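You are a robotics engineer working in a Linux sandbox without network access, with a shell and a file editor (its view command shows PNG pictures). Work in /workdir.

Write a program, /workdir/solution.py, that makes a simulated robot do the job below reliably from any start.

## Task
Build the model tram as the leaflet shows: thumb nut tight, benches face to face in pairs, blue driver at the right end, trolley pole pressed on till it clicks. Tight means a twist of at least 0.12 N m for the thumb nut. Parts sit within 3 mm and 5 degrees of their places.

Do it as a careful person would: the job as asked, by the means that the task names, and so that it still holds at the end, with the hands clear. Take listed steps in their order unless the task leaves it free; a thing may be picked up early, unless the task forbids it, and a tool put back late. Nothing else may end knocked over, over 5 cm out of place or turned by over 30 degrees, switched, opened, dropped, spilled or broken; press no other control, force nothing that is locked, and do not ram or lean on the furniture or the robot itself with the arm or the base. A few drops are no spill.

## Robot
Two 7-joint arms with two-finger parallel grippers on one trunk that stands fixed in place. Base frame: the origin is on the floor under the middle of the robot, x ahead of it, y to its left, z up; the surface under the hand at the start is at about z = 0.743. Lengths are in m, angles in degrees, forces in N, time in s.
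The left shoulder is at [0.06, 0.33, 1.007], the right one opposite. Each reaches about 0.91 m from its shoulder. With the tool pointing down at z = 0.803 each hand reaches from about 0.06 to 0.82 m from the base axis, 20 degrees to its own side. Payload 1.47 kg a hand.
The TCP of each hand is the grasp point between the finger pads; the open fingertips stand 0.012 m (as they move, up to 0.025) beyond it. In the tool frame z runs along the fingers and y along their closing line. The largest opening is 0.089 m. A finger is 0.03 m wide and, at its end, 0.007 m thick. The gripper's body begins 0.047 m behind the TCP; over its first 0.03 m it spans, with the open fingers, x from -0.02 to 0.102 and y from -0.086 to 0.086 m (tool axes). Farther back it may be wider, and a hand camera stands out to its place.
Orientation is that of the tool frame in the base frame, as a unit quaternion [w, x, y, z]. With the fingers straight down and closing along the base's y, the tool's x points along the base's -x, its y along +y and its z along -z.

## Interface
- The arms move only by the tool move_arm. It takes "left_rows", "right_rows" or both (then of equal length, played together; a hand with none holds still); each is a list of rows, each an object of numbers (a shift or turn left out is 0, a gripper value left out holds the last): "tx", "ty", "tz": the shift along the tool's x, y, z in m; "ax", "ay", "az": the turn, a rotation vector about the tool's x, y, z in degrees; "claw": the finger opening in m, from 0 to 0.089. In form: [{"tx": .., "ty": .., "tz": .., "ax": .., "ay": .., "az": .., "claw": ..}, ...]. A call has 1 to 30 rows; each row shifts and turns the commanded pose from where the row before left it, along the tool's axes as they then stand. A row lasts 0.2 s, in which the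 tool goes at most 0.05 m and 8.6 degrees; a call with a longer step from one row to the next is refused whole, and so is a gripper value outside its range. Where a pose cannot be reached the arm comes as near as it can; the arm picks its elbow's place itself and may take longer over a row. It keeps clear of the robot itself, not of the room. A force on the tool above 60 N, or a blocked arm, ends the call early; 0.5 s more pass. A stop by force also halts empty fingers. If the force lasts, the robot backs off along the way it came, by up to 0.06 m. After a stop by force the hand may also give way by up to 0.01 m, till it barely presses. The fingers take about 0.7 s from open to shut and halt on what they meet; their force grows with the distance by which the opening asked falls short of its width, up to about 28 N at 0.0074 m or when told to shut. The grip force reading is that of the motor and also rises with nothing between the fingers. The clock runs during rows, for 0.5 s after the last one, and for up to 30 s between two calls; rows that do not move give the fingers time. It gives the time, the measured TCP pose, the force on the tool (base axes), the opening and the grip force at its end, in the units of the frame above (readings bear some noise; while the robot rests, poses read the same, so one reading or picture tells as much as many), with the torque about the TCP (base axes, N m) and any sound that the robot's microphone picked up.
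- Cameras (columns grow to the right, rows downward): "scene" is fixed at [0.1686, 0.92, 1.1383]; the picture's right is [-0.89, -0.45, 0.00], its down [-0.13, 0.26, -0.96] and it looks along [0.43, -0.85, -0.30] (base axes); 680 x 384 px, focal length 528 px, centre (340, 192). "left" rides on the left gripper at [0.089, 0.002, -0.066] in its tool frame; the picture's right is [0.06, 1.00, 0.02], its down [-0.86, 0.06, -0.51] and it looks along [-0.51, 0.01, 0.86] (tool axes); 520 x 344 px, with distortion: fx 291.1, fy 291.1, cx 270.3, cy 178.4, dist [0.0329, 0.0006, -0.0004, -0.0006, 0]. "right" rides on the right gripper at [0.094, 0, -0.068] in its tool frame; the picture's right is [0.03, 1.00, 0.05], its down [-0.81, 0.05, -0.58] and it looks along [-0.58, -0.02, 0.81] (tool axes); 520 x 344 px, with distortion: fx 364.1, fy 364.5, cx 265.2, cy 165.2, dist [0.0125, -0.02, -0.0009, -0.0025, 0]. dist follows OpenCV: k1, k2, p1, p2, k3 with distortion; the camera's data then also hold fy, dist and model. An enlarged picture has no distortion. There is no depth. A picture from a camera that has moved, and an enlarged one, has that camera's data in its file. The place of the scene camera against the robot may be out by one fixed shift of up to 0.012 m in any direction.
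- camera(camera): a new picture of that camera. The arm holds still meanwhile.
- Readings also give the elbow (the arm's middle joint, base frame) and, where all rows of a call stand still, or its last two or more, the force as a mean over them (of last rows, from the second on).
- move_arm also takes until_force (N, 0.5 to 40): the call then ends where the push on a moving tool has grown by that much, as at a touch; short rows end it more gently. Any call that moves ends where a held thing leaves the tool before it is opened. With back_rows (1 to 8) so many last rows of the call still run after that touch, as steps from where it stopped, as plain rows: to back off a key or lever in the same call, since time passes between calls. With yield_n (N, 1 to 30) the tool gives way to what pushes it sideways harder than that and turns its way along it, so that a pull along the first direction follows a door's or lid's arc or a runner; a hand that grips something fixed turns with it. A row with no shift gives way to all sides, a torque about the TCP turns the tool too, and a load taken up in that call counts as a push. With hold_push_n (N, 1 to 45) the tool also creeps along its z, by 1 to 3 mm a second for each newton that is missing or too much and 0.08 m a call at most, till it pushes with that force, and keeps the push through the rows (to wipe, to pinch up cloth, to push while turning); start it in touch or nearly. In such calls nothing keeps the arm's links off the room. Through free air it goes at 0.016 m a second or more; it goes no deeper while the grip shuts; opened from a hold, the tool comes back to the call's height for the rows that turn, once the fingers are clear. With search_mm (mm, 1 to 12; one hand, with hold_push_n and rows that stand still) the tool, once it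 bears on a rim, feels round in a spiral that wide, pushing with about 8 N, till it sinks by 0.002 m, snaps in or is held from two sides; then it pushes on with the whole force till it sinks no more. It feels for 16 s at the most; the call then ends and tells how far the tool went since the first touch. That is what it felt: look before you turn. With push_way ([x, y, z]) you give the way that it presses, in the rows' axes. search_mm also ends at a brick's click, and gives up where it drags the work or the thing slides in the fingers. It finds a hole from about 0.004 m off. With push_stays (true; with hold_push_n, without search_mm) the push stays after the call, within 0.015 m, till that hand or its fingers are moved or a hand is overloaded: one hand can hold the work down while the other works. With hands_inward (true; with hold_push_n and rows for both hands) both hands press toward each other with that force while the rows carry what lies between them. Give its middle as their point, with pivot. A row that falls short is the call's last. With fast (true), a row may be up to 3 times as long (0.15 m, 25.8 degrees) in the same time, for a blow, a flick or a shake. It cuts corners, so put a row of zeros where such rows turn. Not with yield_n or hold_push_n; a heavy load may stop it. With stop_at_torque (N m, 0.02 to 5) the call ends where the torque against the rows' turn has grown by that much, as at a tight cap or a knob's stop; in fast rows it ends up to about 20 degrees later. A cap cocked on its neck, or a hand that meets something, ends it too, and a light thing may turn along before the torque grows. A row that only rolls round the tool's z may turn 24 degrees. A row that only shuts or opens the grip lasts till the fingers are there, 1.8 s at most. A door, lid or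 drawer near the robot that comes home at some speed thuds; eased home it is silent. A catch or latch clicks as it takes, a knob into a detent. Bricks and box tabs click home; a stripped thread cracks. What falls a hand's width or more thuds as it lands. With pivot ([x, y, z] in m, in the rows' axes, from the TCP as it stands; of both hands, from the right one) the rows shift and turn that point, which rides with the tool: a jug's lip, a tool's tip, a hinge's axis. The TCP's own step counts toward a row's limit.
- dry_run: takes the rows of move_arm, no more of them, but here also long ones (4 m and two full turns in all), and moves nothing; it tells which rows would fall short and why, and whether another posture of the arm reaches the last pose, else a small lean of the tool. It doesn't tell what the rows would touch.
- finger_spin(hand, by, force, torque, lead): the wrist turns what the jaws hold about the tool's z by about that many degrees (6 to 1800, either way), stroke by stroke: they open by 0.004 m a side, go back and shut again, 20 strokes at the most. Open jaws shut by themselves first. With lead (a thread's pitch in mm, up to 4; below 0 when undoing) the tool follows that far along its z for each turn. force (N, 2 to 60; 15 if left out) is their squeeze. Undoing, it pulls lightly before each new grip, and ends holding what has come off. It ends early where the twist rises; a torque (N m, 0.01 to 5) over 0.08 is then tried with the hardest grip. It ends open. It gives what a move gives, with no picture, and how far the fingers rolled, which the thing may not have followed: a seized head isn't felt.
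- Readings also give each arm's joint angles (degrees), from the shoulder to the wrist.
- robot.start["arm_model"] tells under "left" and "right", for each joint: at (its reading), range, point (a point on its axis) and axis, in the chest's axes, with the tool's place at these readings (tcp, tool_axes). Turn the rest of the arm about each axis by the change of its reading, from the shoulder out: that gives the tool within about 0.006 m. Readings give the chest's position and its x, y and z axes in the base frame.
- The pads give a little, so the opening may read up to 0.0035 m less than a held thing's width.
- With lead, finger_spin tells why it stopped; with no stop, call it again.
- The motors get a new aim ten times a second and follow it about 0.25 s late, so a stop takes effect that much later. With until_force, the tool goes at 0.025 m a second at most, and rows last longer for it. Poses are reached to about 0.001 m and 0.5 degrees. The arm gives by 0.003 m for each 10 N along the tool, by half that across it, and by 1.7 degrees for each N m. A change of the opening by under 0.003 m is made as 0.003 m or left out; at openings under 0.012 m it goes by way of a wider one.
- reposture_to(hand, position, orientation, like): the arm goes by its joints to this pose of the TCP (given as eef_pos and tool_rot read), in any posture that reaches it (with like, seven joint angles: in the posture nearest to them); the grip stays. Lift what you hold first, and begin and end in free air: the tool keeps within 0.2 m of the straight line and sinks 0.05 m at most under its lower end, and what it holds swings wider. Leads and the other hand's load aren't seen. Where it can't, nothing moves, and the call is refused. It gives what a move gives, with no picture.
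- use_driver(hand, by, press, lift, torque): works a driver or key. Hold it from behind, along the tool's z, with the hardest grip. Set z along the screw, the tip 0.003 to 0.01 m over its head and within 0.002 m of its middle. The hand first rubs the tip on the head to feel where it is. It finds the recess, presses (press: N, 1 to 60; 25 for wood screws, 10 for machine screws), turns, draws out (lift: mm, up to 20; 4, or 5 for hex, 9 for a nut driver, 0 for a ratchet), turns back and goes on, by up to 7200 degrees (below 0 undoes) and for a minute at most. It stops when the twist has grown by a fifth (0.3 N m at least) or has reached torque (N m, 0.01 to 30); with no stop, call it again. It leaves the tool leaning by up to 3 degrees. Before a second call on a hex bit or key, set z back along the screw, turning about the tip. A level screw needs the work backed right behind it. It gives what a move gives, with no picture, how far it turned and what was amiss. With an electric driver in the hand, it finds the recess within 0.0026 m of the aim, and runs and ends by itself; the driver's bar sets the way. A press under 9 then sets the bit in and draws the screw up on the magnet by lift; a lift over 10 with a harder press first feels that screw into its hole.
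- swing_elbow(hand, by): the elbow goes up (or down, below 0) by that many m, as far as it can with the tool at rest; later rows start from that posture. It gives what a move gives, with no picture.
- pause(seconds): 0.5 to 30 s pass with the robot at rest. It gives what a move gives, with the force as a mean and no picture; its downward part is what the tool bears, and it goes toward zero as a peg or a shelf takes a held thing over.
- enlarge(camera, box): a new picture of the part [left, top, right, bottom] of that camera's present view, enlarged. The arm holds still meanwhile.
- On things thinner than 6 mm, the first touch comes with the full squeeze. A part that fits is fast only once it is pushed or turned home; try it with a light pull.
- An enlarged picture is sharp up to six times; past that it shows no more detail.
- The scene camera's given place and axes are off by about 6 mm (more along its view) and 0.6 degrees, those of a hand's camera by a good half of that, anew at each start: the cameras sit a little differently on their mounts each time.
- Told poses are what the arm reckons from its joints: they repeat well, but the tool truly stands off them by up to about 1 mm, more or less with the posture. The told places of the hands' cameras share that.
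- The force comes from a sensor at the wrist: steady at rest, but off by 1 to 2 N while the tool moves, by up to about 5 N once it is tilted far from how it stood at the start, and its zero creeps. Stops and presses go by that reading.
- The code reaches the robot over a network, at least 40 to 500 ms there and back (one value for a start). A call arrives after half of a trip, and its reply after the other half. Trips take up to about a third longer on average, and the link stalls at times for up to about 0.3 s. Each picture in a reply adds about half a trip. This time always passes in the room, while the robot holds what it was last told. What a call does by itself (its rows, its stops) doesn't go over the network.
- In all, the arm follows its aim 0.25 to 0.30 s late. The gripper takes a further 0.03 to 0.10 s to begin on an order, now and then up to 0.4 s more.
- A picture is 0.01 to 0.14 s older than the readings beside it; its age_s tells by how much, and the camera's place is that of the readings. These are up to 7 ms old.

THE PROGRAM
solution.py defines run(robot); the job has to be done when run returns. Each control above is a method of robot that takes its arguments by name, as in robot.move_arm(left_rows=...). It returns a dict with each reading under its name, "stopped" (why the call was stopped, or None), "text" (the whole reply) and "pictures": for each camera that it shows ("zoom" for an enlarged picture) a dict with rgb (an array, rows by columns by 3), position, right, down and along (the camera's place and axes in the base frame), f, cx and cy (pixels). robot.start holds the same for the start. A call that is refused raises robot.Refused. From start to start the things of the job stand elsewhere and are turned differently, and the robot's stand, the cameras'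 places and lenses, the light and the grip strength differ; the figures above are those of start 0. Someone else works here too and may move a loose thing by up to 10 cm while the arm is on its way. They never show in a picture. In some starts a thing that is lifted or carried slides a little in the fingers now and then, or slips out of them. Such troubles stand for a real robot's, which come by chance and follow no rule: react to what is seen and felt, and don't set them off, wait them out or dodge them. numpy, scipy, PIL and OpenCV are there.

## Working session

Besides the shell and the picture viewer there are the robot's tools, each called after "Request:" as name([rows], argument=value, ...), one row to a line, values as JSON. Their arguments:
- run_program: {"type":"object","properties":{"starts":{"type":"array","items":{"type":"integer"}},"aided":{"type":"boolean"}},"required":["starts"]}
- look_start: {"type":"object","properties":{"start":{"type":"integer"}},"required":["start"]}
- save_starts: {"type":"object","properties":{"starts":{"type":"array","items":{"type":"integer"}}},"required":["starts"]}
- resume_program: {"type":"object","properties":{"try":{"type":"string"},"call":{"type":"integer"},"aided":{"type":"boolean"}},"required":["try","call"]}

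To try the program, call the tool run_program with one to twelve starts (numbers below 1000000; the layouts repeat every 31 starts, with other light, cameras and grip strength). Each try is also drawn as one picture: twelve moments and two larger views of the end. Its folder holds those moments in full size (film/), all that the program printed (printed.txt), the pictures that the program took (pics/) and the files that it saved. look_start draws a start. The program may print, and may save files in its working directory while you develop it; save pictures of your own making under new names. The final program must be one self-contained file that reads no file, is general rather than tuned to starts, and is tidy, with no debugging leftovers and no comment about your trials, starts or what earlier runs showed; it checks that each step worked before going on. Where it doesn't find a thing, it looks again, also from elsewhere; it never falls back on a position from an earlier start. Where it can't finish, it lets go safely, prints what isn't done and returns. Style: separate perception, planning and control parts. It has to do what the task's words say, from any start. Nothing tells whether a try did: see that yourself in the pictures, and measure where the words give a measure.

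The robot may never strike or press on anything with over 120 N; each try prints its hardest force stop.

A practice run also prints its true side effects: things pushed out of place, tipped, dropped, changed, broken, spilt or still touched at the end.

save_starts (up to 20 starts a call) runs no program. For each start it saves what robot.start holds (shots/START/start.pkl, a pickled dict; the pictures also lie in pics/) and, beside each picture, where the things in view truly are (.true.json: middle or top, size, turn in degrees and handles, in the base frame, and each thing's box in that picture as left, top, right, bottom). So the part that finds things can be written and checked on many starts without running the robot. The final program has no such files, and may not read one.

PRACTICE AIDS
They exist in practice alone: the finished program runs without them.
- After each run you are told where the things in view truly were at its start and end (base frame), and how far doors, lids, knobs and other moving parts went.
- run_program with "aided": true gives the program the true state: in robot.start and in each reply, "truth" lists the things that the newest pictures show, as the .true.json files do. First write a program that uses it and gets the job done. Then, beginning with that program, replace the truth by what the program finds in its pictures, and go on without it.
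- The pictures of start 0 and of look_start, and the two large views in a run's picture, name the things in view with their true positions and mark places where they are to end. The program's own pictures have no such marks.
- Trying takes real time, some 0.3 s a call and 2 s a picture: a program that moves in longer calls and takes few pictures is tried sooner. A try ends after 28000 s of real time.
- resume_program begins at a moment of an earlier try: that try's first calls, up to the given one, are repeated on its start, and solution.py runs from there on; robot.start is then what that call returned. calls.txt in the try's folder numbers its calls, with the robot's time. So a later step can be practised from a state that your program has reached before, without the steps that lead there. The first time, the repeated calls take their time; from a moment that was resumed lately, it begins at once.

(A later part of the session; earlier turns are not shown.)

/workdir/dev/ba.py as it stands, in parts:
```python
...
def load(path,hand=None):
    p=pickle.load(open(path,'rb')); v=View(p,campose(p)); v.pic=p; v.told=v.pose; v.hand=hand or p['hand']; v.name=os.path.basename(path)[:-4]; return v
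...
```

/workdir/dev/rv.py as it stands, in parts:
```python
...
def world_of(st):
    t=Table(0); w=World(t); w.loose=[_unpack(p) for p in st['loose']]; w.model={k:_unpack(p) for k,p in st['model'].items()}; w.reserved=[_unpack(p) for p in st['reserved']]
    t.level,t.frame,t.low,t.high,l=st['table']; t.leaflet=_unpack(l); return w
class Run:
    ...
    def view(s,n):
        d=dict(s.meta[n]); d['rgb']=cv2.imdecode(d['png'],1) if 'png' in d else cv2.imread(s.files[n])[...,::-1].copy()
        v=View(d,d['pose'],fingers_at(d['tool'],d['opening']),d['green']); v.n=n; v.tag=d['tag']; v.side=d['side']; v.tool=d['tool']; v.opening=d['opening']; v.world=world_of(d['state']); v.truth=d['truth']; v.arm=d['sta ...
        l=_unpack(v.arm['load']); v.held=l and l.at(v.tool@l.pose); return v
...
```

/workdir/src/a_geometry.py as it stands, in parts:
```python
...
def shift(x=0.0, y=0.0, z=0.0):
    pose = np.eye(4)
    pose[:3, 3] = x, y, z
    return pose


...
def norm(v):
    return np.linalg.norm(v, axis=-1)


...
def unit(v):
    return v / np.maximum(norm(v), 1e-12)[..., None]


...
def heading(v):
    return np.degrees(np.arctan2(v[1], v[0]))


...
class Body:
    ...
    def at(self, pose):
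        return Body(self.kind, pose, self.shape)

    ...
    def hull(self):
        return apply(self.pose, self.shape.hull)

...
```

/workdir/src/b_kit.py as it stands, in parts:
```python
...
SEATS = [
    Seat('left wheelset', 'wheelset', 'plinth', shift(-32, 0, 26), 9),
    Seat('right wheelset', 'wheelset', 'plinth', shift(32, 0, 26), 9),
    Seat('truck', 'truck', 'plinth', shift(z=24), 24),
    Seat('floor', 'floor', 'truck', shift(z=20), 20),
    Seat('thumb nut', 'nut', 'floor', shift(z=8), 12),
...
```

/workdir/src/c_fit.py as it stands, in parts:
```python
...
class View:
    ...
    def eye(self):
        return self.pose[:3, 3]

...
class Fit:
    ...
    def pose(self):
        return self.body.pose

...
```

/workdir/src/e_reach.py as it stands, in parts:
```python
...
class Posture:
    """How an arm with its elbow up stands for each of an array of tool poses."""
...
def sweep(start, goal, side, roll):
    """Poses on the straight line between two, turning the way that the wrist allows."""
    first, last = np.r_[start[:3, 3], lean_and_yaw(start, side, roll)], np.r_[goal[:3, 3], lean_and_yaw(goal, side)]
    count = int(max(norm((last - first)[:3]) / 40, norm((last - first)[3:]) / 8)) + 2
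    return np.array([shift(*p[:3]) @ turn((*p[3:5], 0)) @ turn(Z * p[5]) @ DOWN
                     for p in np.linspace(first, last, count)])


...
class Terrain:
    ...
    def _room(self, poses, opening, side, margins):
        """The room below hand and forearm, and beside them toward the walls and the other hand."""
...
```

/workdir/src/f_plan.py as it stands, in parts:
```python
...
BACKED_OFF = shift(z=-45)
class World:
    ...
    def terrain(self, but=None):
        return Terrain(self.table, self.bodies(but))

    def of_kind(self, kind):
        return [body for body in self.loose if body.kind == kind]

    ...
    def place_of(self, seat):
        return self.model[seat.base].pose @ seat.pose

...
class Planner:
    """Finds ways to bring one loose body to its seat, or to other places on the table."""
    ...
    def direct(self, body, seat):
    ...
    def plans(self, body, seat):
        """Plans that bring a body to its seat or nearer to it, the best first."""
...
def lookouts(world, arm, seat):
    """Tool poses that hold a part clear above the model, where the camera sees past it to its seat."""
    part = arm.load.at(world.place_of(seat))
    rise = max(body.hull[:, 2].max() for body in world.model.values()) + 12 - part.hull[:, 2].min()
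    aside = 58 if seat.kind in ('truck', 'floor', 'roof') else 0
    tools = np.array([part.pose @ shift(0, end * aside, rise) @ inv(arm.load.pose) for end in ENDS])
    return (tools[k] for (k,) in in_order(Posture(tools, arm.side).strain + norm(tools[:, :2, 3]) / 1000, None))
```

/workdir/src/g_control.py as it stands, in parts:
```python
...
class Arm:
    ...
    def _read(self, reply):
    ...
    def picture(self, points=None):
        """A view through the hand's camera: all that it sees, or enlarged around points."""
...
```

```bash
cd /workdir/dev && for f in build.py log.py sl.py ed.py rv.py mv.py truth.py t7.py t10.py t21.py e3.py; do echo "#### $f"; cat $f; done; nproc; free -g; df -h /workdir | tail -1
```

```text
#### build.py
import sys,glob,pickle,zlib,base64,ast,builtins,symtable
# usage: build.py [extra files appended...] [RUNDIR:N to embed saved state]
src=''.join(open(f).read() for f in sorted(glob.glob('/workdir/src/*.py')))
for f in sys.argv[1:]:
    if ':' in f:
        d,n=f.split(':'); d=glob.glob(f'/workdir/runs/{d}*')[0]; st={**{v['n']:v['state'] for v in pickle.load(open(d+'/views.pkl','rb'))},**pickle.load(open(d+'/states.pkl','rb'))}[int(n)]
        src+=f'\nSTATE_N={n}\nSTATE={base64.b64encode(zlib.compress(pickle.dumps(st)))!r}\n'
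    else: src+='\n\n'+open(f).read()
open('/workdir/solution.py','w').write(src); g={'__name__':'__main__'}; exec(compile(src,'solution.py','exec'),g); print(len(src.splitlines()),'lines')
def walk(t):
    for s in t.get_symbols():
        if t.get_name()!='top' and s.is_global() and s.is_referenced() and s.get_name() not in g and not hasattr(builtins,s.get_name()) and s.get_name() not in('STATE','STATE_N','experiment'): print('UNDEFINED',s.get_name(),'in',t.get_name())
    for c in t.get_children(): walk(c)
walk(symtable.symtable(src,'s','exec'))
#### log.py


# ---------------- dev logging ----------------
import pickle, time, traceback, sys, base64, zlib
np.set_printoptions(precision=2,suppress=True,linewidth=220)
_L={'n':0,'t':0,'views':[],'truth':{}}
def log(*a): print(f"[{_L['n']} {_L['t']:.0f}s]",*a,file=_L['f'],flush=True)
class Proxy:
    def __init__(s,r): s._r=r; s.start=r.start; s.Refused=r.Refused
    def __getattr__(s,name):
        def call(**k):
            _L['n']+=1
            try: r=getattr(s._r,name)(**k)
            except s.Refused as e: log('REFUSED',name,e); raise
            _L['t']=r.get('time_s',_L['t']); tr=r.get('truth'); _L['last']=r
            if tr: _L['truth']=tr; _L['truths'].append((_L['n'],tr))
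            std=('time_s','left_','right_','chest','truth','left joints allow','right joints allow')
            extra=[l for l in r['text'].splitlines() if l.strip() and not l.startswith(std)]
            if name in('finger_spin',) or name=='dry_run' and 'every row is in reach' not in r['text'] or name=='move_arm' and (r['stopped'] and 'until_force' not in k and 'stop_at_torque' not in k or any(w in ' '.join(extra) for w in ('heard','reach','left the','leant','search','slid'))): log('   <',name,' | '.join(extra)[:420])
            if name=='reposture_to': log('   reposture',k['hand'],np.round(k['like']),'from',_L['job'].rig.arms[k['hand']].joints.round(),'to',np.round(r[k['hand']+'_joint angles']),'miss',1000*(np.array(r[k['hand']+'_eef_pos'])-k['position']),extra)
            if 'right_elbow' in r: _L['elbow']=min(_L.get('elbow',0),r['right_elbow'][1])
            if 'hold_push_n' in k: log('   < pushed',k['hold_push_n'],*[(r[s+'_ft_force'],r[s+'_eef_pos'][2]) for s in SIDES if s+'_rows' in k])
            return r
        return call
def _wrap(cls,name,before=None,after=None):
    old=getattr(cls,name)
    def new(*a,**k):
        if before: before(*a,**k)
        r=old(*a,**k)
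        if after: after(r,*a,**k)
        return r
    setattr(cls,name,new)
def _pack(b): return b and (b.kind,b.pose,None if b.shape is SHAPES.get(b.kind) else [(s.points,s.paint) for s in b.shape.solids],b.examined)
def _unpack(p):
    if not p: return None
    b=Body(p[0],p[1],p[2] and Shape([Solid(*s) for s in p[2]])); b.examined=p[3]; return b
def _state(job):
    w=job.world; t=w.table
    return dict(loose=[_pack(b) for b in w.loose],model={k:_pack(b) for k,b in w.model.items()},reserved=[_pack(b) for b in w.reserved],table=(t.level,t.frame,t.low,t.high,_pack(t.leaflet)),
      arms={s:dict(aim=a.aim,correction=a.correction,green=a.green,load=_pack(a.load),width=a.width) for s,a in job.rig.arms.items()})
def _restore(job,st):
    w=job.world; t=w.table; w.loose=[_unpack(p) for p in st['loose']]; w.model={k:_unpack(p) for k,p in st['model'].items()}; w.reserved=[_unpack(p) for p in st['reserved']]
    t.level,t.frame,t.low,t.high,l=st['table']; t.leaflet=_unpack(l)
    for s,d in st['arms'].items(): job.rig.arms[s].__dict__.update(d); job.rig.arms[s].load=_unpack(d['load'])
def _pic(v,a,*_):
    v.n=_L['n']; _L['views'].append(dict(n=v.n,side=a.side,f=v.f,cx=v.centre[0]+.5,cy=v.centre[1]+.5,pose=v.pose,tool=a.pose,opening=a.opening,green=v.green,tag=sys._getframe(2).f_code.co_name,state=_state(_L['job']),truth=_L['truth']))
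_wrap(Arm,'picture',after=_pic)
def _fit(r,f,body,views,*a,**k):
    who=sys._getframe(2).f_code.co_name
    if who!='__init__':
        g=gap(f.pose,body.pose,body.shape.middle); log(f'    fit {who} {body.kind} q={f.quality:.2f} n={f.count}',f.axes.T@g)
_wrap(Fit,'__init__',after=_fit)
_wrap(World,'note',before=lambda w,b: log('    note',b.kind,b.middle.round(),round(heading(b.pose[:,0])),b.pose[2,:3]))
_wrap(Job,'__init__',after=lambda r,j,*a: _L.update(job=j))
_wrap(Job,'carry_out',before=lambda j,p,seat=None: p and log('PLAN',seat and seat.name,p.side,p.body.kind,p.body.middle.round(),f'cost {p.cost:.1f} w{p.width} lean {angle_between((p.body.pose@p.grip)[:3,2],-Z):.0f}','seat' if p.to_seat else 'handover' if p.onward else p.goal[:3,3].round()))
_wrap(Job,'recover',before=lambda j,s,n: log('SETBACK',s,n))
_wrap(Job,'advance',before=lambda j,s: _L['states'].__setitem__(_L['n'],_state(j)))
_wrap(Hands,'_height',after=lambda r,h,a,s: log(f'  HEIGHT {s.name} {r:.2f} F',a.force,'T',a.torque,'off',apply(inv(h.world.place_of(s)),a.carried.pose[:3,3])))
_wrap(Hands,'_grasp',after=lambda r,h,a,b,p: log(f'  grasp {a.opening:.1f}/{p.width}',gap(a.load.pose,inv(p.grip)),a.force))
_wrap(Arm,'settle',after=lambda r,a,g,t=3: t>1 and log('    settled',gap(a.pose,g),'offset',a.offset))
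_wrap(Eyes,'_calibrate',after=lambda r,e,a,f: log('CAL',a.side,round(r,2),gap(a.correction,np.eye(4))))
_wrap(Table,'outline',after=lambda r,T: log('TABLE',round(heading(T.frame[:,0]),1),T.frame[:2,3],T.low,T.high,T.leaflet and T.leaflet.middle))
_wrap(Arm,'twist',before=lambda a,*_,**k: setattr(a,'_f',a.force),after=lambda r,a,*_,**k: k and log('    spun',a.pose[:3,3],round(a.opening,1),a._f,a.force,a.torque,a.roll,a.stopped))
_wrap(Arm,'feel',after=lambda r,a,g,s,f=4: a.load and s<2 and log('    felt',r,f'{a.pose[2,3]-g[2,3]:.2f} above goal; xy',(a.pose-g)[:2,3],'F',a.force))
_wrap(Hands,'_slip_in',after=lambda r,h,a,s,e,l: log('    slipped in: F',a.force,'at',apply(inv(h.world.place_of(s)),a.carried.pose[:3,3])))
_ms=mark_strength
def mark_strength(*a):
    r=_ms(*a); log('    mark',a[1].kind,r); return r
_run=run
def run(robot):
    _L.update(f=open('log.txt','w'),states={},n=0,views=[],truths=[]); t0=time.time()
    try:
        if 'STATE' in globals():
            _L['n']=STATE_N; job=Job(Proxy(robot)); _restore(job,pickle.loads(zlib.decompress(base64.b64decode(STATE))))
            if 'experiment' in globals(): experiment(job)
            else:
                try:
                    for seat in SEATS:
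                        if seat.name not in job.world.model: job.persist(functools.partial(job.advance,seat))
                except GiveUp as e: print('Giving up',e)
                job.finish()
        else: _run(Proxy(robot))
    except Exception:
        log(traceback.format_exc()); print(traceback.format_exc()[-1200:])
    finally:
        log('END real',round(time.time()-t0),'cpu',round(time.process_time()),'elbow',_L.get('elbow'))
        pickle.dump(_L['views'],open('views.pkl','wb')); pickle.dump(_L['states'],open('states.pkl','wb'))
#### sl.py
# very short log: one line for each plan
import sys,glob,re
for d in sorted(glob.glob(f'/workdir/runs/{sys.argv[1]}*')):
    out=[]; cur=''
    for l in open(d+'/log.txt'):
        m=re.match(r'\[(\d+) (\d+)s\] +(.*)',l)
        if not m: out.append(l.rstrip()[:150]); continue
        n,t,s=m.groups(); s=re.sub(' +',' ',s)
        if s.startswith('PLAN'):
            k=re.search(r'(left|right) (\w+) \[',s); lean=re.search(r'lean (\d+)',s)[1]
            out.append(f" |{n} {k[1][0].upper()}:{k[2]}"+('' if s.endswith('seat') else '-hand' if s.endswith('handover') else f'-mv{lean}'))
        elif s.startswith('HEIGHT'): out.append(' '+re.search(r' (-?\d+\.\d)\d F',s)[1])
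        elif s.startswith('< pushed'): out.append(' p'+s.split()[2])
        elif s.startswith('< dry_run'): out.append(' ~')
        elif s.startswith(('SETBACK','END','REFUSED','<','Traceback')): out.append(f'\n  [{n} {t}s] {s[:130]}\n')
    print(d.split('/')[-1],''.join(out).replace('\n\n','\n'))
#### ed.py
def sub(path,a,b):
    path='/workdir/src/'+path if '/' not in path else path
    s=open(path).read(); assert s.count(a)==1,(path,s.count(a),a); open(path,'w').write(s.replace(a,b))
def between(path,a,b,new):
    path='/workdir/src/'+path if '/' not in path else path
    s=open(path).read(); i=s.index(a); j=s.index(b,i) if b else len(s); open(path,'w').write(s[:i]+new+s[j:])
#### rv.py
# run views: from rv import *; R=Run('016'); v=R.view(246); v.world, v.arm
from lib import *
def _unpack(p):
    if not p: return None
    b=Body(p[0],p[1].copy(),p[2] and Shape([Solid(*s) for s in p[2]])); b.examined=p[3]; return b
def world_of(st):
    t=Table(0); w=World(t); w.loose=[_unpack(p) for p in st['loose']]; w.model={k:_unpack(p) for k,p in st['model'].items()}; w.reserved=[_unpack(p) for p in st['reserved']]
    t.level,t.frame,t.low,t.high,l=st['table']; t.leaflet=_unpack(l); return w
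class Run:
    def __init__(s,name):
        s.dir=sorted(glob.glob(f'/workdir/runs/{name}') or glob.glob(f'/workdir/runs/{name}*'))[0]; s.meta={d['n']:d for d in pickle.load(open(s.dir+'/views.pkl','rb'))}; s.states=pickle.load(open(s.dir+'/states.pkl','rb'))
        fs=sorted(glob.glob(s.dir+'/pics/*zoom.png'),key=lambda f:int(os.path.basename(f).split('_')[0])); s.files=dict(zip(s.meta,fs[len(fs)-len(s.meta):]))
        if abs(len(fs)-len(s.meta))>1: print('pictures',len(fs),'views',len(s.meta))
    def view(s,n):
        d=dict(s.meta[n]); d['rgb']=cv2.imdecode(d['png'],1) if 'png' in d else cv2.imread(s.files[n])[...,::-1].copy()
        v=View(d,d['pose'],fingers_at(d['tool'],d['opening']),d['green']); v.n=n; v.tag=d['tag']; v.side=d['side']; v.tool=d['tool']; v.opening=d['opening']; v.world=world_of(d['state']); v.truth=d['truth']; v.arm=d['state']['arms'][v.side]
        l=_unpack(v.arm['load']); v.held=l and l.at(v.tool@l.pose); return v
if __name__=='__main__':
    R=Run(sys.argv[1]); ims=[]; ns=[]
    for a in sys.argv[2:]:
        if '-' in a: lo,hi=map(int,a.split('-')); ns+=[n for n in R.meta if lo<=n<=hi]
        else: ns.append(int(a))
    for n in ns:
        v=R.view(n); im=overlay(v,[] if os.environ.get('RAW') else [b for b in v.world.bodies()+[v.held] if b and b.kind!='leaflet'],scale=1,text=f'{n} {v.tag} {v.side}')
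        k=float(os.environ.get('K',1)); ims.append(cv2.resize(im,None,fx=k,fy=k,interpolation=cv2.INTER_AREA))
    sheet(ims,min(len(ims),int(3/k)))
#### mv.py
# views of several runs: mv.py RUN:n,n RUN:n ...
from rv import *
ims=[]
for a in sys.argv[1:]:
    name,ns=a.split(':'); R=Run(name)
    for n in map(int,ns.split(',')):
        v=R.view(n); ims.append(overlay(v,[] if os.environ.get('RAW') else [b for b in v.world.bodies()+[v.held] if b and b.kind!='leaflet'],scale=1,text=f'{name} {n} {v.tag} {v.side}'))
k=float(os.environ.get('K',1)); sheet([cv2.resize(im,None,fx=k,fy=k,interpolation=cv2.INTER_AREA) for im in ims],min(len(ims),int(3/k)))
#### truth.py
import json
def truth(s):
    th={}
    for c in ['scene','left','right']:
        for t in json.load(open(f'/workdir/shots/{s}/pics/000_{c}.true.json'))['things']:
            th[(t['name'],tuple(t['centre']))]=t
    return list(th.values())
#### t7.py
from t8 import *
for s in map(int,sys.argv[1:]):
    V,B,z=cached(s); t=time.time(); T=Table(z); W=World(T)
    for v in V:
        if v.tag=='wide': T.add(Evidence(v,[]))
    T.outline(); out=[]
    for v in V:
        if v.tag!='zoom': continue
        ev=Evidence(v,W.bodies())
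        for x in recognise(ev,COUNTS,z,None):
            W.note(x); m=[b for b in B if b.kind==x.kind]
            if m:
                b=min(m,key=lambda b:norm(b.middle-x.middle)); d=norm(b.middle-x.middle); a=wrap(heading(b.pose[:,0])-heading(x.pose[:,0])) if b.kind in ONE_WAY else 0
                if d>2 or abs(a)>3: out.append(f'{x.kind} {d:.1f}/{a:.0f}')
    print(s,round(time.time()-t),'s',', '.join(out),'missing',{k:n-len(W.of_kind(k)) for k,n in COUNTS.items() if n!=len(W.of_kind(k)) and k!='full rack'},flush=True)
#### t10.py
# planner over all layouts (truth only: no nut, pole, fixtures)
from t5 import *
def fake_world(s):
    B=true_bodies(s); z=[b for b in B if b.kind=='floor'][0].pose[2,3]
    T=Table(z); T.frame=shift(min(b.hull[:,0].min() for b in B)-30); T.low=np.array([0,min(-640,min(b.hull[:,1].min() for b in B)-70)]); T.high=np.array([760,max(640,max(b.hull[:,1].max() for b in B)+70)])
    for b in B: b.pose[2,3]=z-b.shape.low[2]+(4 if b.kind=='side' else 0)
    W=World(T); W.loose=B; S=W.of_kind('side'); P=S[0].pose.copy(); P[:3,3]=(S[0].pose[:3,3]+S[1].pose[:3,3])/2-4*Z; B.append(Body('rack',P))
    return W
if __name__=='__main__':
  for s in map(int,sys.argv[1:]):
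    t=time.time(); W=fake_world(s); pl=W.of_kind('plinth')[0]; out=[]
    places,costs=work_places(W,pl); k=costs.argmin()
    out.append(f'plinth {pl.middle[:2].round()} c{costs[0]:.1f}')
    if k:
        way=[b for b in W.loose if b is not pl and in_the_way(b,places[k:k+1])[0]]
        out.append(f'-> {places[k][:2,3]} c{costs[k]:.1f} clear {[b.kind for b in way]}')
        W.reserved=[Body('stray',places[k],Shape([block(300,150,(0,5),'wood')]))]
        for b in way:
            P=Planner(W,b); m=P.moves(b,*P.spots(b,ups(b.kind,False)))
            if m: b.pose=m[0].goal
            else: out.append('CANNOT CLEAR')
        m=Planner(W,pl).moves(pl,places[k:k+1],np.zeros(1)); out.append(f'move {m[0].cost:.1f}' if m else 'NO MOVE'); pl.pose=places[k]; W.reserved=[]
    W.loose.remove(pl); W.model['plinth']=pl
    for seat in SEATS:
        txt=''
        for it in range(3):
            ps=[p for b in W.of_kind(seat.kind) for p in Planner(W,b).direct(b,seat)] or [p for b in W.of_kind(seat.kind) for p in itertools.islice(Planner(W,b).plans(b,seat),1)]
            if not ps:
                if W.of_kind(seat.kind): txt+='NONE'
                break
            p=min(ps,key=lambda p:p.cost); txt+=p.side[0].upper()+f'{p.cost:.0f}'
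            if p.to_seat or p.onward: W.loose.remove(p.body); txt+='H' if p.onward else ''; break
            txt+=f'(lean{angle_between((p.body.pose@p.grip)[:3,2],-Z):.0f})>'; p.body.pose=p.goal
        if '>' in txt or 'NONE' in txt or 'H' in txt: out.append(seat.kind+':'+txt)
        W.model[seat.name]=Body(seat.kind,W.place_of(seat))
    print(s,f'{time.time()-t:.0f}s',' '.join(out),flush=True)
#### t21.py
# which resting faces lead to which, with one move on an empty table
from lib import *
T=Table(740); T.frame=shift(330); T.low=np.array([0,-600]); T.high=np.array([760,650])
for kind in sys.argv[1:]:
    g=moving_grips(kind); U=ups(kind); ok=[]
    for up in U:
        P=resting(kind,up,0,np.zeros(3)); tools=P@g.poses; lean=np.degrees(np.arccos(np.clip(-tools[:,2,2],-1,1)))
        low=np.array([min(apply(t,hand_at(round(w+SPREAD)).fingers)[:,2].min(),apply(t,hand_at(round(w)).fingers)[:,2].min(),apply(t,hand_at(round(w)).body)[:,2].min()-5) for t,w in zip(tools,g.widths)])
        ok.append((lean<68)&(np.abs(tools[:,2,1])<.5)&(low>.4))
    print(kind,len(g.poses),[tuple(u.round(1).tolist()) for u in U]); print(np.array([[int((a&b).sum()) for b in ok] for a in ok]))
#### e3.py
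def experiment(job):
    arm=job.rig.arms['right']; old=arm.play
    def show(): log(arm.pose[:3,3].round(),round(heading(arm.pose[:,0])),'elbow',arm.elbow.round(),np.round(_L['last']['right_joint angles']).astype(int))
    def play(rows,**o):
        for k in range(0,len(rows),5): old(rows[k:k+5],**o); show()
        return True
    arm.play=play; oe=arm.raise_elbow
    def re_(): n=_L['n']; oe(); _L['n']>n and (log('raised'),show())
    arm.raise_elbow=re_
    for a in job.eyes._tour('right',Eyes.STATIONS[1:]): log('station')
    job.rig.park(arm)
2
               total        used        free      shared  buff/cache   available
Mem:               3           0           3           0           0           3
Swap:              0           0           0
/dev/vda        252G  2.6G   79G   4% /
```

```bash
cd /workdir && python3 dev/sl.py 036 | cut -c1-700 | head -150
```

```text
036_start10  |182 R:floor-mv0 |203 R:bench-mv0 |220 L:plinth-mv0 |240 L:wheelset
  [255 450s] < move_arm stopped in row 7 (left hand): the held thing left the tool; the commanded pose is now the measured one
  [255 450s] SETBACK the wheelset slipped out of the fingers 1
 |276 L:wheelset 1.2
  [382 665s] END real 552 cpu 57 elbow -0.4539

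036_start11  |188 R:wheelset 0.7 |212 R:wheelset-mv0 |230 R:wheelset 0.7 |255 R:truck -0.6 |276 R:floor -0.1 |297 R:nut 6.2 6.2 |396 R:bench 0.3 |421 R:bench 0.2 |445 L:bench-mv0 |465 R:bench 0.2 |500 R:bench-mv15
  [515 767s] < move_arm heard: thud | stopped in row 8 (right hand): the held thing left the tool; the commanded pose is now the measured one
  [515 767s] SETBACK the bench slipped out of the fingers 1
 |525 R:bench 0.2 |552 R:driver -0.6 |578 R:passenger -0.3 |615 R:side
  [630 939s] < move_arm stopped in row 15 (right hand): the held thing left the tool; the commanded pose is now the measured one
  [630 939s] SETBACK the side slipped out of the fingers 1
  [648 964s] SETBACK the side is not where it was 1
  [668 994s] SETBACK the side is not where it was 1
  [695 1036s] SETBACK the side is not where it was 1
 |722 R:side
  [730 1094s] SETBACK the side is not where it was 1
 |747 R:side
  [755 1133s] SETBACK the side is not where it was 1
  [772 1157s] SETBACK the side is not where it was 1
  [793 1189s] SETBACK the side is not where it was 1
  [824 1236s] SETBACK the side is not where it was 1
  [851 1278s] SETBACK the side is not where it was 1
  [878 1321s] SETBACK the side is not where it was 1
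 |905 R:side
  [913 1379s] SETBACK the side is not where it was 1
  [931 1409s] SETBACK the side is not where it was 1
  [956 1446s] SETBACK the side is not where it was 1
  [985 1491s] SETBACK the side is not where it was 1
  [1014 1536s] SETBACK the side is not where it was 1
 |1045 R:side
  [1053 1600s] SETBACK the side is not where it was 1
  [1073 1630s] SETBACK the side is not where it was 1
  [1095 1664s] SETBACK the side is not where it was 1
  [1127 1715s] END real 1593 cpu 141 elbow -0.465

036_start12  |156 L:plinth-mv0 |176 L:wheelset 1.0 |201 R:wheelset-mv0 |222 R:wheelset 0.7 |245 L:truck-mv15 |267 L:truck
  [278 457s] < move_arm stopped in row 7 (left hand): the held thing left the tool; the commanded pose is now the measured one
  [278 457s] SETBACK the truck slipped out of the fingers 1
 |287 L:truck -0.4 |309 L:floor 19.6 0.5 |334 R:nut 6.1 6.1 |439 R:bench 0.6 |466 R:bench 0.5 |492 R:bench
  [504 845s] < move_arm stopped in row 8 (right hand): the held thing left the tool; the commanded pose is now the measured one
  [504 845s] SETBACK the bench slipped out of the fingers 1
 |526 R:bench 0.9
  [550 922s] < move_arm right hand out of reach, approached as far as the arm can: row 3 (row 3: the arm is stretched; short by 0.012 m and 0.0
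  [550 922s] SETBACK the right arm fell short 1
  [553 924s] REFUSED reposture_to it found no way there; nothing moved
 |567 R:bench-mv3 |586 R:bench-mv0 |603 L:bench-mv0 |623 L:bench-mv0 |645 R:bench-mv0
  [660 1118s] < move_arm stopped in row 14 (right hand): the held thing left the tool; the commanded pose is now the measured one
  [660 1118s] SETBACK the bench slipped out of the fingers 1
 |682 R:bench-mv0 |699 L:bench
  [720 1224s] SETBACK the bench 3 met something above its place 1
  [722 1227s] < move_arm heard: thud | stopped in row 10 (left hand): the held thing left the tool; the commanded pose is now the measured one
  [722 1227s] SETBACK the bench 3 met something above its place 2
 |753 L:bench-mv1
  [760 1290s] SETBACK the bench is not where it was 1
 |786 L:bench-mv1 |803 L:bench-mv0
  [814 1374s] < move_arm heard: thud | stopped in row 4 (left hand): the held thing left the tool; the commanded pose is now the measured one
  [814 1374s] SETBACK the bench slipped out of the fingers 1
 |831 L:bench-mv1 |848 L:bench-mv0 |864 L:bench-mv0 |881 L:bench-mv0 |898 L:bench-mv0 |914 L:bench-mv0 |931 L:bench-mv0
  [951 1589s] END real 1517 cpu 97 elbow -0.491

036_start35  |140 R:wheelset 1.1 |163 L:wheelset 0.7 |191 L:truck -0.5 |212 L:floor -0.0 |235 L:nut 11.3 6.4 6.4 |338 R:bench -0.2 |364 R:bench -0.0 |390 L:bench 0.4 |418 R:bench 0.2 |446 L:driver -1.1 |474 L:passenger -0.7 |510 L:side -0.0 |535 L:side -0.7 |558 R:cab
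  [571 934s] SETBACK the right arm has no way to its goal 1
 |589 R:cab
  [599 984s] SETBACK the right arm has no way to its goal 1
 |615 R:cab
  [624 1029s] SETBACK the right arm has no way to its goal 1
 |642 R:cab
  [652 1085s] SETBACK the right arm has no way to its goal 1
 |668 R:cab
  [677 1131s] SETBACK the right arm has no way to its goal 1
 |693 R:cab
  [703 1183s] SETBACK the right arm has no way to its goal 1
 |720 R:cab
  [729 1231s] SETBACK the right arm has no way to its goal 1
 |745 R:cab
  [754 1277s] SETBACK the right arm has no way to its goal 1
 |769 R:cab
  [778 1318s] SETBACK the right arm has no way to its goal 1
 |793 R:cab
  [802 1359s] SETBACK the right arm has no way to its goal 1
 |818 R:cab
  [828 1405s] SETBACK the right arm has no way to its goal 1
 |846 R:cab
  [855 1453s] SETBACK the right arm has no way to its goal 1
 |871 R:cab
  [881 1502s] SETBACK the right arm has no way to its goal 1
 |896 R:cab
  [905 1545s] SETBACK the right arm has no way to its goal 1
 |921 R:cab-mv0 |937 L:cab -0.2 |965 R:cab -0.0 |996 L:roof 0.3 |1022 R:box-mv0 |1042 L:box -0.9 |1076 R:box -0.9 |1115 R:pole-mv8 |1133 R:pole-hand 7.9
  [1179 2002s] < move_arm heard: snap | stopped in row 11 (left hand): the force on the tool changed by as much as was asked; the commanded pose 
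 -0.3 p1
  [1195 2032s] END real 2106 cpu 106 elbow -0.4978

036_start36  |130 L:wheelset 1.2 |153 R:wheelset-mv0
  [160 267s] SETBACK the wheelset is not where it was 1
 |175 L:wheelset 1.0 |203 L:truck -1.4 |224 L:floor
  [235 395s] < move_arm stopped in row 7 (left hand): the held thing left the tool; the commanded pose is now the measured one
  [235 395s] SETBACK the floor slipped out of the fingers 1
 |245 L:floor 0.4 |266 R:nut-mv0 |287 L:nut 6.1 6.1 |388 L:bench 0.6 |412 L:bench -0.3 |436 L:bench 0.9 |462 R:bench-mv30 |483 L:bench -0.0 |514 L:driver -0.4 |538 R:passenger 0.0 |582 L:side -0.5 |609 L:side -0.2 |633 L:cab -0.5 |659 R:cab -0.4 |688 L:roof 0.1 |713 L:box -0.8 |737 L:box-mv15 |754 L:box -0.7 |790 R:pole-mv7 |810 R:pole-hand
  [814 1428s] < move_arm the right forearm leant on something, up to 26 N | stops so far: 1 | stopped in row 12 (right hand): the arm was blocke
  [814 1428s] SETBACK the right arm was stopped: stopped in row 12 (right hand): the arm was blocked (forearm on something outside); the command
  [816 1430s] < move_arm the right forearm leant on something, up to 9 N | stops so far: 1
 |836 R:pole-hand 2.0 p10 p17 p24 p1 p24 p31
  [894 1582s] < move_arm heard: snap | stops so far: 1
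 p38 p1
  [904 1603s] END real 1828 cpu 77 elbow -0.4211

036_start37  |180 L:plinth-mv0 |197 R:wheelset-mv0 |219 R:wheelset 1.2 |244 R:wheelset-mv0 |262 R:wheelset 0.3 |286 L:truck -0.2 |311 L:floor -0.2 |332 R:nut
  [339 678s] SETBACK the nut lies a little differently 1
 |339 R:nut 6.3 6.3 |509 L:bench 0.5 |537 R:bench -0.2 |566 R:bench 0.2 |592 R:bench -0.4 |616 R:driver 0.4 |640 L:passenger -0.7 |679 L:side
  [692 1496s] SETBACK the near side slid too far in the fingers 1
 |719 L:side -0.2 |744 L:side -0.3 |768 R:cab -0.6 |796 R:cab
  [800 1729s] REFUSED reposture_to it found no way there; nothing moved
  [810 1750s] < move_arm stopped in row 11 (right hand): the held thing left the tool; the commanded pose is now the measured one
  [810 1750s] SETBACK the right arm was stopped: stopped in row 11 (right hand): the held thing left the tool; the commanded pose is now the mea
  [812 1754s] SETBACK the right arm was stopped: stopped in row 11 (right hand): the held thing left the tool; the commanded pose is now the mea
 |860 R:cab-mv47 |880 L:cab -0.6 |907 L:roof
  [920 1980s] < move_arm stopped in row 7 (left hand): the held thing left the tool; the commanded pose is now the measured one
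  [920 1980s] SETBACK the roof slipped out of the fingers 1
 |937 L:roof-mv0 |954 L:roof 0.0 |976 R:box 0.0 |1004 L:box-mv45 |1026 L:box -0.1
  [1067 2282s] SETBACK the pole is not where it was 1
  [1085 2317s] SETBACK the pole is not where it was 1
  [1105 2355s] SETBACK the pole is not where it was 1
  [1131 2409s] END real 2560 cpu 107 elbow -0.469

036_start8 
  [56 88s] SETBACK the right camera could not be calibrated 1
  [107 163s] SETBACK the right camera could not be calibrated 1
  [160 242s] SETBACK the right camera could not be calibrated 1
  [211 317s] SETBACK the right camera could not be calibrated 1
 |369 R:box-mv0 |387 R:plinth-mv0 |404 R:wheelset 0.8 |428 L:wheelset 0.7 |456 L:truck-mv15
  [468 703s] < move_arm stopped in row 5 (left hand): the held thing left the tool; the commanded pose is now the measured one
  [468 703s] SETBACK the truck slipped out of the fingers 1
 |487 L:truck
  [499 749s] REFUSED reposture_to it found no way there; nothing moved
 -0.5 |511 L:floor 18.9 0.1 |540 R:nut 6.2 6.2 |641 L:bench 0.1 |674 R:bench 0.0 |703 L:bench 0.1 |733 R:bench
  [748 1158s] < move_arm stopped in row 4 (right hand): the held thing left the tool; the commanded pose is now the measured one
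  [748 1158s] SETBACK the bench slipped out of the fingers 1
 |768 L:bench-mv1 |788 R:bench-mv0 |808 R:bench-mv0 |824 R:bench-mv0
  [835 1286s] < move_arm stopped in row 10 (right hand): the held thing left the tool; the commanded pose is now the measured one
  [835 1286s] SETBACK the bench slipped out of the fingers 1
 |851 L:bench-mv0 |871 L:bench-mv0 |888 L:bench-mv0 |905 L:bench-mv0 |922 L:bench-mv0 |939 L:bench-mv0 |956 L:bench-mv0 |973 L:bench-mv0 |990 L:bench-mv0 |1007 L:bench-mv0 |1024 L:bench-mv0 |1041 R:bench-mv0 |1066 L:bench-mv0 |1087 L:bench-mv0 |1105 L:bench-mv0
  [1125 1727s] END real 1630 cpu 105 elbow -0.4961

036_start9  |136 L:bench-mv0 |152 L:plinth-mv0 |168 L:wheelset 1.1 |197 R:wheelset 1.4 |227 L:truck -0.3 |254 L:floor 18.5 -0.1 |281 R:nut 6.2 6.2 |388 L:bench 0.2 |413 L:bench 0.1 |439 R:bench -0.2 |468 L:bench-mv30 |489 L:bench 0.0 |516 R:driver -0.4 |548 R:passenger-mv0 |569 L:passenger -0.6 |608 L:side -0.2 |632 L:side -0.0 |655 R:cab -0.3 |685 R:cab-mv30 |707 L:cab -0.8 |740 L:roof-mv0 |758 L:roof 0.3 |785 L:box -1.0 |811 R:box-mv0 |830 L:box -0.7 |868 R:pole-hand
  [914 1638s] < move_arm heard: snap | stopped in row 11 (left hand): the force on the tool changed by as much as was asked; the commanded pose 
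 -0.0 p1
  [924 1659s] END real 1775 cpu 72 elbow -0.4821
```

```bash
cd /workdir/dev && cat lib.py && grep -n "" ../runs/036_start35/log.txt | sed -n '/\[558 /,/\[589 /p' | cut -c1-220 | head -30; cat > /tmp/a.py <<'E'
from rv import *
R=Run('036_start35'); print([ (n,R.meta[n]['tag']) for n in R.meta if 555<n<590])
E
python3 - < /tmp/a.py; sed -n '565,573p' ../runs/036_start35/calls.txt | cut -c1-200
```

```text
import sys, pickle, glob, time, os
np_files=os.environ.get('SRC')
def _load(files):
    for f in files: exec(compile(open(f).read(),f,'exec'),globals())
if os.path.exists('/workdir/src/b_kit.py') and not os.environ.get('M0'): _load(sorted(glob.glob('/workdir/src/*.py')))
else: _load(['/workdir/src/a_geometry.py','/workdir/dev/models0.py','/workdir/src/c_fit.py'])
np.set_printoptions(precision=2,suppress=True,linewidth=200)
def campose(pic):
    P=np.eye(4); U,_,Vt=np.linalg.svd(np.array([pic['right'],pic['down'],pic['along']]).T); P[:3,:3]=U@Vt; P[:3,3]=np.array(pic['position'])*1000; return P
def overlay(view,bodies,others=(),scale=2,text=''):
    im=(255*(view.rgb[...,::-1]/255.)**.6).astype('u1'); im=cv2.resize(im,None,fx=scale,fy=scale,interpolation=cv2.INTER_CUBIC)
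    for b in bodies:
        fing=view.fingers; view.fingers=[f for f in fing if f is not b]
        t=Trace(view,b,[o for o in [*bodies,*others] if o is not b],1.3); view.fingers=fing
        if not len(t.points): continue
        s=t.support(b.pose)
        for p,q in zip(t.pixels,s):
            x,y=np.rint((p+.5)*scale-.5).astype(int); im[y:y+1+(scale>1),x:x+1+(scale>1)]=(0,255,0) if q>.5 else (255,0,255)
    cv2.putText(im,text,(3,12),0,0.45,(0,255,255),1)
    return im
def sheet(ims,cols,name='a'):
    H=max(i.shape[0] for i in ims); W=max(i.shape[1] for i in ims)
    ims=[np.pad(i,((0,H-i.shape[0]),(0,W-i.shape[1]),(0,0))) for i in ims]
    while len(ims)%cols: ims.append(ims[0]*0)
    cv2.imwrite('/workdir/dev/v/'+name+'.png',np.vstack([np.hstack(ims[i:i+cols]) for i in range(0,len(ims),cols)]))
def load_views(path):
    out=[]
    for d in pickle.load(open(path,'rb')):
        d['rgb']=cv2.imdecode(d['png'],1); v=View(d,d['pose'],fingers_at(d['tool'],d['opening'])); v.tag=d['tag']; v.side=v.hand=d['side']; v.told=d['pose']; v.tool=d['tool']; out.append(v)
    return out
282:[558 911s]     fit _is_seated floor q=0.73 n=513 [ 0.47 -0.3  -0.15  0.   -0.    0.18]
283:[558 911s]     fit <genexpr> side q=0.80 n=473 [ 0.25  0.25  0.08 -0.   -0.    0.11]
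284:[558 911s]     fit <genexpr> side q=0.79 n=475 [ 0.18 -0.18  0.39 -0.34 -0.    0.16]
285:[558 911s] PLAN right cab right cab [ 681. -192.  768.] cost 2.2 w48 lean 0 seat
286:[566 925s]     fit _fit_or_forget cab q=0.72 n=933 [ 0.22 -0.17 -0.21 -0.    0.    0.3 ]
287:[570 932s]   grasp 48.0/48 [-0.01  0.   -0.52  0.   -0.17  0.  ] [-0.6  0.4 -0.2]
288:[571 934s] SETBACK the right arm has no way to its goal 1
289:[575 947s]     felt True 4.82 above goal; xy [-0.26 -0.45] F [-0.1  0.5  0.3]
290:[575 947s]     note cab [ 720. -441.  768.] -60 [-0.  0.  1.]
291:[581 954s]    reposture right [-9.  0. -0. 69.  0. 65. 51.] from [  8.  51. -29.  69.  25.  65.  38.] to [-9. 44. -1. 64.  0. 72. 50.] miss [ 0.39 -0.31 -0.4 ] []
292:[589 968s] PLAN right cab right cab [ 720. -441.  768.] cost 2.2 w48 lean 0 seat
[(558, 'check_seated'), (566, 'locate'), (584, 'find_model'), (589, 'scan')]
565 925.0 s move_arm
566 925.2 s enlarge
567 927.0 s move_arm
568 929.4 s move_arm
569 930.9 s move_arm
570 932.5 s move_arm
571 934.0 s move_arm
572 934.6 s dry_run
573 937.8 s move_arm
```

```bash
cd /workdir/dev && sed -n '/\[790 /,/\[836 /p' ../runs/036_start36/log.txt | cut -c1-330 | head -40; sed -n '808,818p' ../runs/036_start36/calls.txt | cut -c1-300; ls ../runs/036_start36
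```

```text
[790 1381s]     fit _fit_or_forget pole q=0.87 n=921 [-1.54 -0.99 -0.48 -0.58 -4.76  1.9 ]
[790 1381s] PLAN trolley pole right pole [ 625. -105.  741.] cost 4.5 w2.3 lean 7 [510. -11. 746.]
[794 1388s]    reposture right [28.  0. -0. 94.  0. 59. 81.] from [ 72.  44. -57.  94.  31.  59.  57.] to [ 29.  25.  -1.  89. -10.  64.  81.] miss [-0.16 -0.39  0.51] []
[797 1394s]     fit _fit_or_forget pole q=0.92 n=313 [ 0.3   0.11 -0.01  0.   -0.   -0.08]
[801 1402s]   grasp 4.0/2.3 [ 0.48  0.    0.31 -0.    0.02 -0.  ] [ 0.   0.1 -0.5]
[806 1410s]     fit check_load pole q=0.76 n=270 [ 0.25 -0.04 -0.01 -0.01  0.16  0.11]
[806 1410s]     fit check_load pole q=0.76 n=277 [ 0.84 -0.06 -1.23 -0.02  0.5   0.08]
[808 1415s]     felt True 4.21 above goal; xy [0.61 0.29] F [-0.2 -0.2 -0.4]
[808 1415s]     note pole [531. -40. 742.] 81 [0.17 0.99 0.02]
[810 1418s] PLAN trolley pole right pole [531. -40. 742.] cost 16.5 w2.3 lean 53 handover
[814 1428s]    < move_arm the right forearm leant on something, up to 26 N | stops so far: 1 | stopped in row 12 (right hand): the arm was blocked (forearm on something outside); the commanded pose is now the measured one
[814 1428s] SETBACK the right arm was stopped: stopped in row 12 (right hand): the arm was blocked (forearm on something outside); the commanded pose is now the measured one 1
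[816 1430s]    < move_arm the right forearm leant on something, up to 9 N | stops so far: 1
[817 1431s]    reposture right [   9.    0.    0.  113.    0.   46. -121.] from [ -35.   41.   52.  113.   26.   46. -109.] to [ -25.   25.   39.  111.   40.   59. -113.] miss [ 0.2  -0.4   0.33] ['the right forearm leant on something, up to 13 N', 'stops so far: 1']
[823 1442s]    reposture left [-55.  -0.  -0. 136.  -0.  65. -55.] from [ -6. -27. -43. 136. -20.  65. -38.] to [-54. -21.  -1. 127.  -0.  74. -54.] miss [ 0.28 -0.29 -0.18] ['stops so far: 1']
[829 1453s]    reposture left [15.  0.  0. 92. -0. 71. -1.] from [-28.   3.  44.  92.  -2.  71.   1.] to [13.  6.  2. 75.  0. 84. -1.] miss [-0.22  0.09 -0.09] ['stops so far: 1']
[836 1466s] PLAN trolley pole right pole [531. -40. 742.] cost 16.5 w2.3 lean 53 handover
808 1415.2 s move_arm
809 1416.4 s move_arm
810 1418.2 s move_arm
811 1420.8 s move_arm
812 1421.1 s dry_run
813 1425.1 s move_arm
814 1428.2 s move_arm
815 1428.6 s dry_run
816 1429.8 s move_arm
817 1431.3 s reposture_to
818 1434.3 s move_arm
calls.txt
film
film.png
log.txt
pics
printed.txt
solution.py
states.pkl
views.pkl
```

```bash
cd /workdir/dev && cat > /tmp/a.py <<'E'
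from rv import *
R=Run('036_start35'); v=R.view(566); W=v.world; seat=[s for s in SEATS if s.name=='right cab'][0]
body=min(W.of_kind('cab'),key=lambda b:norm(b.middle-(681,-192,768))); p=Planner(W,body).direct(body,seat)[0]; print(p.side,p.cost)
class A: pass
a=A(); a.side='right'; a.load=body.at(inv(p.grip)); a.aim=shift(z=14)@body.pose@p.grip; a.opening=48; a.roll=Posture(a.aim,'right').roll
W.loose.remove(body); L=list(lookouts(W,a,seat)); print(len(L), W.place_of(seat)[:3,3]); T=W.terrain()
for g in L:
    poses=sweep(a.aim,g,'right',a.roll); print(T._room(poses,48,'right',(22,22)), T.other_hand, W.table.low,W.table.high, W.table.frame[:3,3])
part=a.load.at(W.place_of(seat)); rise = max(b.hull[:, 2].max() for b in W.model.values()) + 12 - part.hull[:, 2].min(); print(rise, Posture(part.pose@shift(z=rise)@p.grip,'right').stretch,Posture(part.pose@shift(z=30)@p.grip,'right').stretch)
R=Run('036_start36'); W=world_of(R.states[810]); seat=SEATS[-1]; body=W.of_kind('pole')[0]; p=next(Planner(W,body).plans(body,seat)); g=body.pose@p.grip@BACKED_OFF; P=Posture(g,'right'); print(g[:3].round(2),P.wrist,P.forearm,P.bend,P.roll,W.model['plinth'].middle,heading(W.model['plinth'].pose[:,0]),W.table.frame[:3,3],heading(W.table.frame[:,0]),W.table.level, W.table.low)
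st=R.states[810]['arms']['right']['aim']; print(st[:3].round(2), R.states[810]['arms']['left']['aim'][:3,3])
E
python3 - < /tmp/a.py
```

```text
right 2.2216201701312817
0 [632.3   91.   786.44]
68.00253739295545 649.624245938737 642.5377809741299
[[ -0.27   0.94  -0.2  546.69]
 [  0.55   0.32   0.77 -94.56]
 [  0.79   0.1   -0.6  790.57]] [ 539.49 -265.23  984.5 ] [ 0.6   0.08 -0.8 ] 65.06821551875301 145.886799332004 [635.12 169.43 766.86] 1.034628420267912 [353.71 112.5  734.08] 4.5 734.0828877356203 [   0.   -593.89]
[[  0.31  -0.94   0.13 523.87]
 [ -0.94  -0.32  -0.08 -32.84]
 [  0.12  -0.1   -0.99 807.49]] [272.22 633.09 964.08]
```

View /workdir/runs/036_start36/film.png

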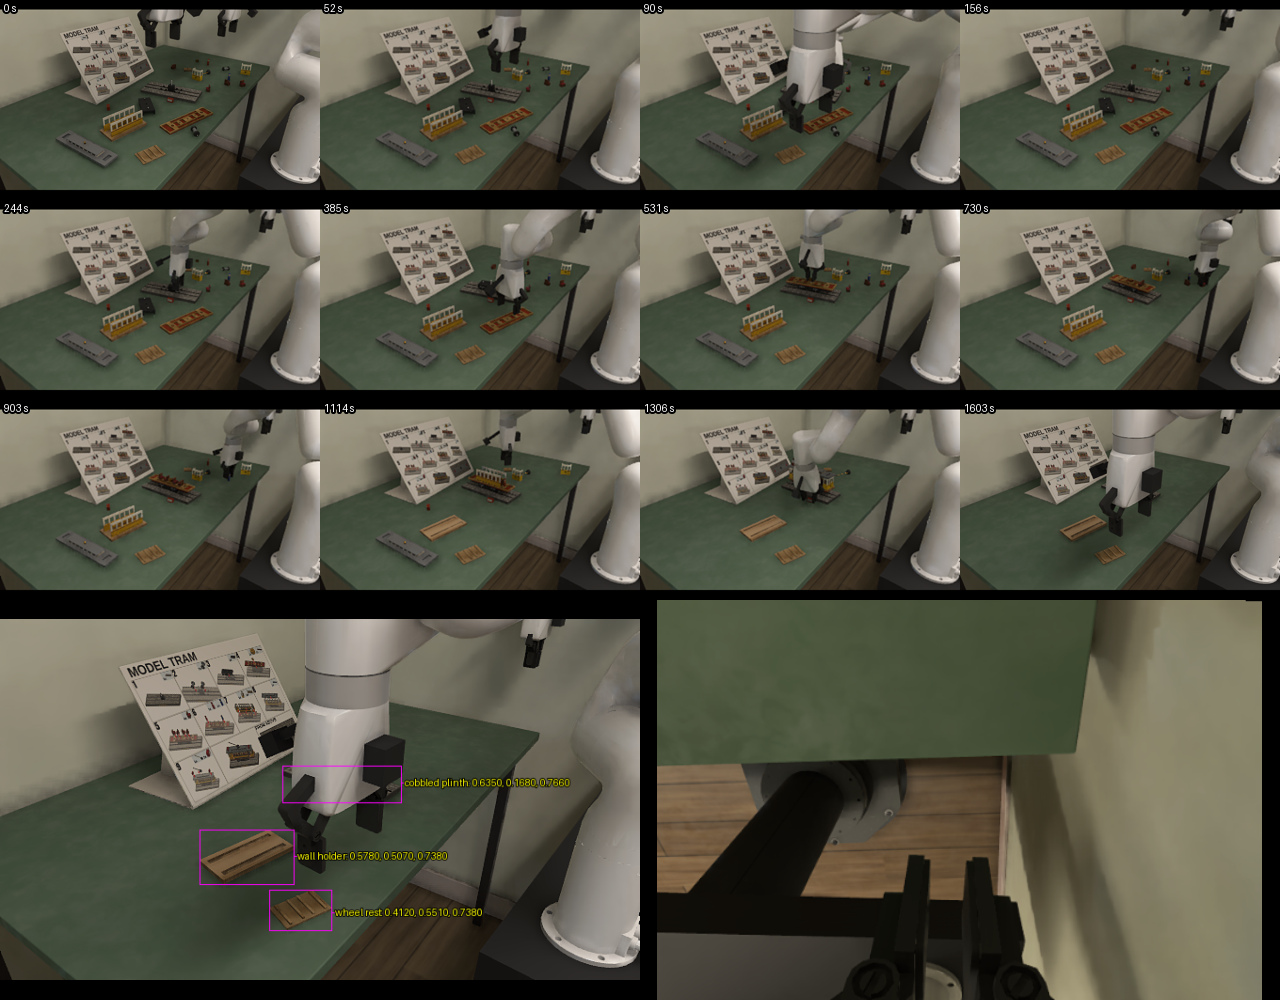

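```bash
cd /workdir && cat > dev/e3.py <<'E'
def experiment(job):
    r=job.rig.arms['right']; arm=job.rig.arms['left']; r.aim=r.pose
    print(r.pose[:3].round(2),r.joints,r.elbow,Posture(r.pose,'right').wrist)
    print(job.robot.start['text'][:1500])
    for pos,target in (((480,250,1150),(250,-450,1200)),((650,150,1250),(200,-450,1250))):
        pos=np.array(pos,float); d=unit(np.array(target)-pos)
        cam=np.eye(4); right=unit(np.cross(d,Z)); cam[:3,:3]=np.c_[right,np.cross(d,right),d]; cam[:3,3]=pos
        goal=cam@inv(arm.mount)
        try:
            arm._read(job.robot.reposture_to(hand='left',position=(goal[:3,3]/1000).tolist(),orientation=np.roll(Rotation.from_matrix(goal[:3,:3]).as_quat(),1).tolist()))
            arm.picture()
        except Exception as e: print(e)
    job.robot.camera(camera='scene')
E
python3 dev/build.py dev/log.py dev/e3.py 036_start36:810
```

```text
2542 lines
```

Request:
resume_program(try="036_start36", call=814, aided=true)

```text
start 36: the program ran to its end; ended at 1430 s after 5 calls; force stops 0; side effects: none; picture: runs/037_start36/film.png
truly, at the start (base frame, m): cobbled plinth middle [0.622, 0.175, 0.766], turned 16.0 degrees; wheelset middle [0.563, -0.242, 0.745], turned -34.0 degrees; wheelset middle [0.368, 0.369, 0.745], turned 51.0 degrees; tram truck middle [0.614, 0.349, 0.747], turned 143.0 degrees; tram floor middle [0.435, 0.317, 0.738], turned -102.0 degrees; tram bench middle [0.505, 0.048, 0.748], turned 38.0 degrees; tram bench middle [0.469, -0.072, 0.748], turned -99.0 degrees; tram bench middle [0.406, -0.106, 0.748], turned 158.0 degrees; tram bench middle [0.8, -0.073, 0.748], turned -26.0 degrees; driver figure middle [0.486, -0.124, 0.753], turned 92.0 degrees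; passenger figure middle [0.681, -0.251, 0.753], turned 93.0 degrees; tram side middle [0.556, 0.509, 0.766], turned -97.0 degrees; tram side middle [0.6, 0.504, 0.766], turned 83.0 degrees; tram cab middle [0.616, -0.031, 0.762], turned 88.0 degrees; tram cab middle [0.459, -0.264, 0.762], turned 111.0 degrees; tram roof middle [0.583, 0.663, 0.749], turned 6.0 degrees
truly, at the end (base frame, m): cobbled plinth middle [0.636, 0.168, 0.766], turned 1.0 degrees; wheelset middle [0.668, 0.169, 0.762], turned 1.0 degrees; wheelset middle [0.604, 0.168, 0.762], turned 1.0 degrees; tram truck middle [0.636, 0.168, 0.771], turned -179.0 degrees; tram floor middle [0.636, 0.168, 0.782], turned -179.0 degrees; trolley pole middle [0.531, -0.039, 0.741], turned 80.0 degrees; wheel rest middle [0.412, 0.551, 0.738], turned -106.0 degrees; wall holder middle [0.578, 0.507, 0.738], turned -97.0 degrees
[[ -0.09   0.98  -0.18 543.8 ]
 [  0.65   0.19   0.73 -89.9 ]
 [  0.75  -0.05  -0.65 838.2 ]] [ -35.4   40.6   51.9  113.1   25.7   46.  -109.2] [ 259.  -421.1 1208.1] [ 524.91 -252.73 1037.99]
time_s: 1428.2
left_eef_pos: [0.2735, 0.6334, 0.9639]
left_tool_rot: [-0.001, 1.0, -0.003, 0.003]
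left_ft_force: [0.2, 0.5, 0.6]
left_ft_torque: [-0.06, 0.04, -0.02]
left_opening: 0.036
left_grip_force: 0.1
left_joint angles: [-6.2, -26.8, -43.4, 135.9, -19.8, 65.3, -38.2]
left_elbow: [-0.0421, 0.3551, 1.2859]
right_eef_pos: [0.5438, -0.0899, 0.8382]
right_tool_rot: [-0.335, 0.585, 0.696, 0.246]
right_ft_force: [0.5, 1.2, -1.2]
right_ft_torque: [0.01, 0.07, 0.08]
right_opening: 0.016
right_grip_force: 0.0
right_joint angles: [-35.4, 40.6, 51.9, 113.1, 25.7, 46.0, -109.2]
right_elbow: [0.259, -0.4211, 1.2081]
right joints allow a turn about the tool's z of: [300.0, -120.0]
the right forearm leant on something, up to 26 N
chest position: [0.0, 0.0003, 1.007]
chest axes: [[1.0, 0.0, -0.0001], [0.0, 1.0, -0.0004], [0.0001, 0.0004, 1.0]]
stops so far: 1
stopped in row 12 (right hand): the arm was blocked (forearm on something outside); the commanded pose is now the measured one
it found no way there; nothing moved
it found no way there; nothing moved
```

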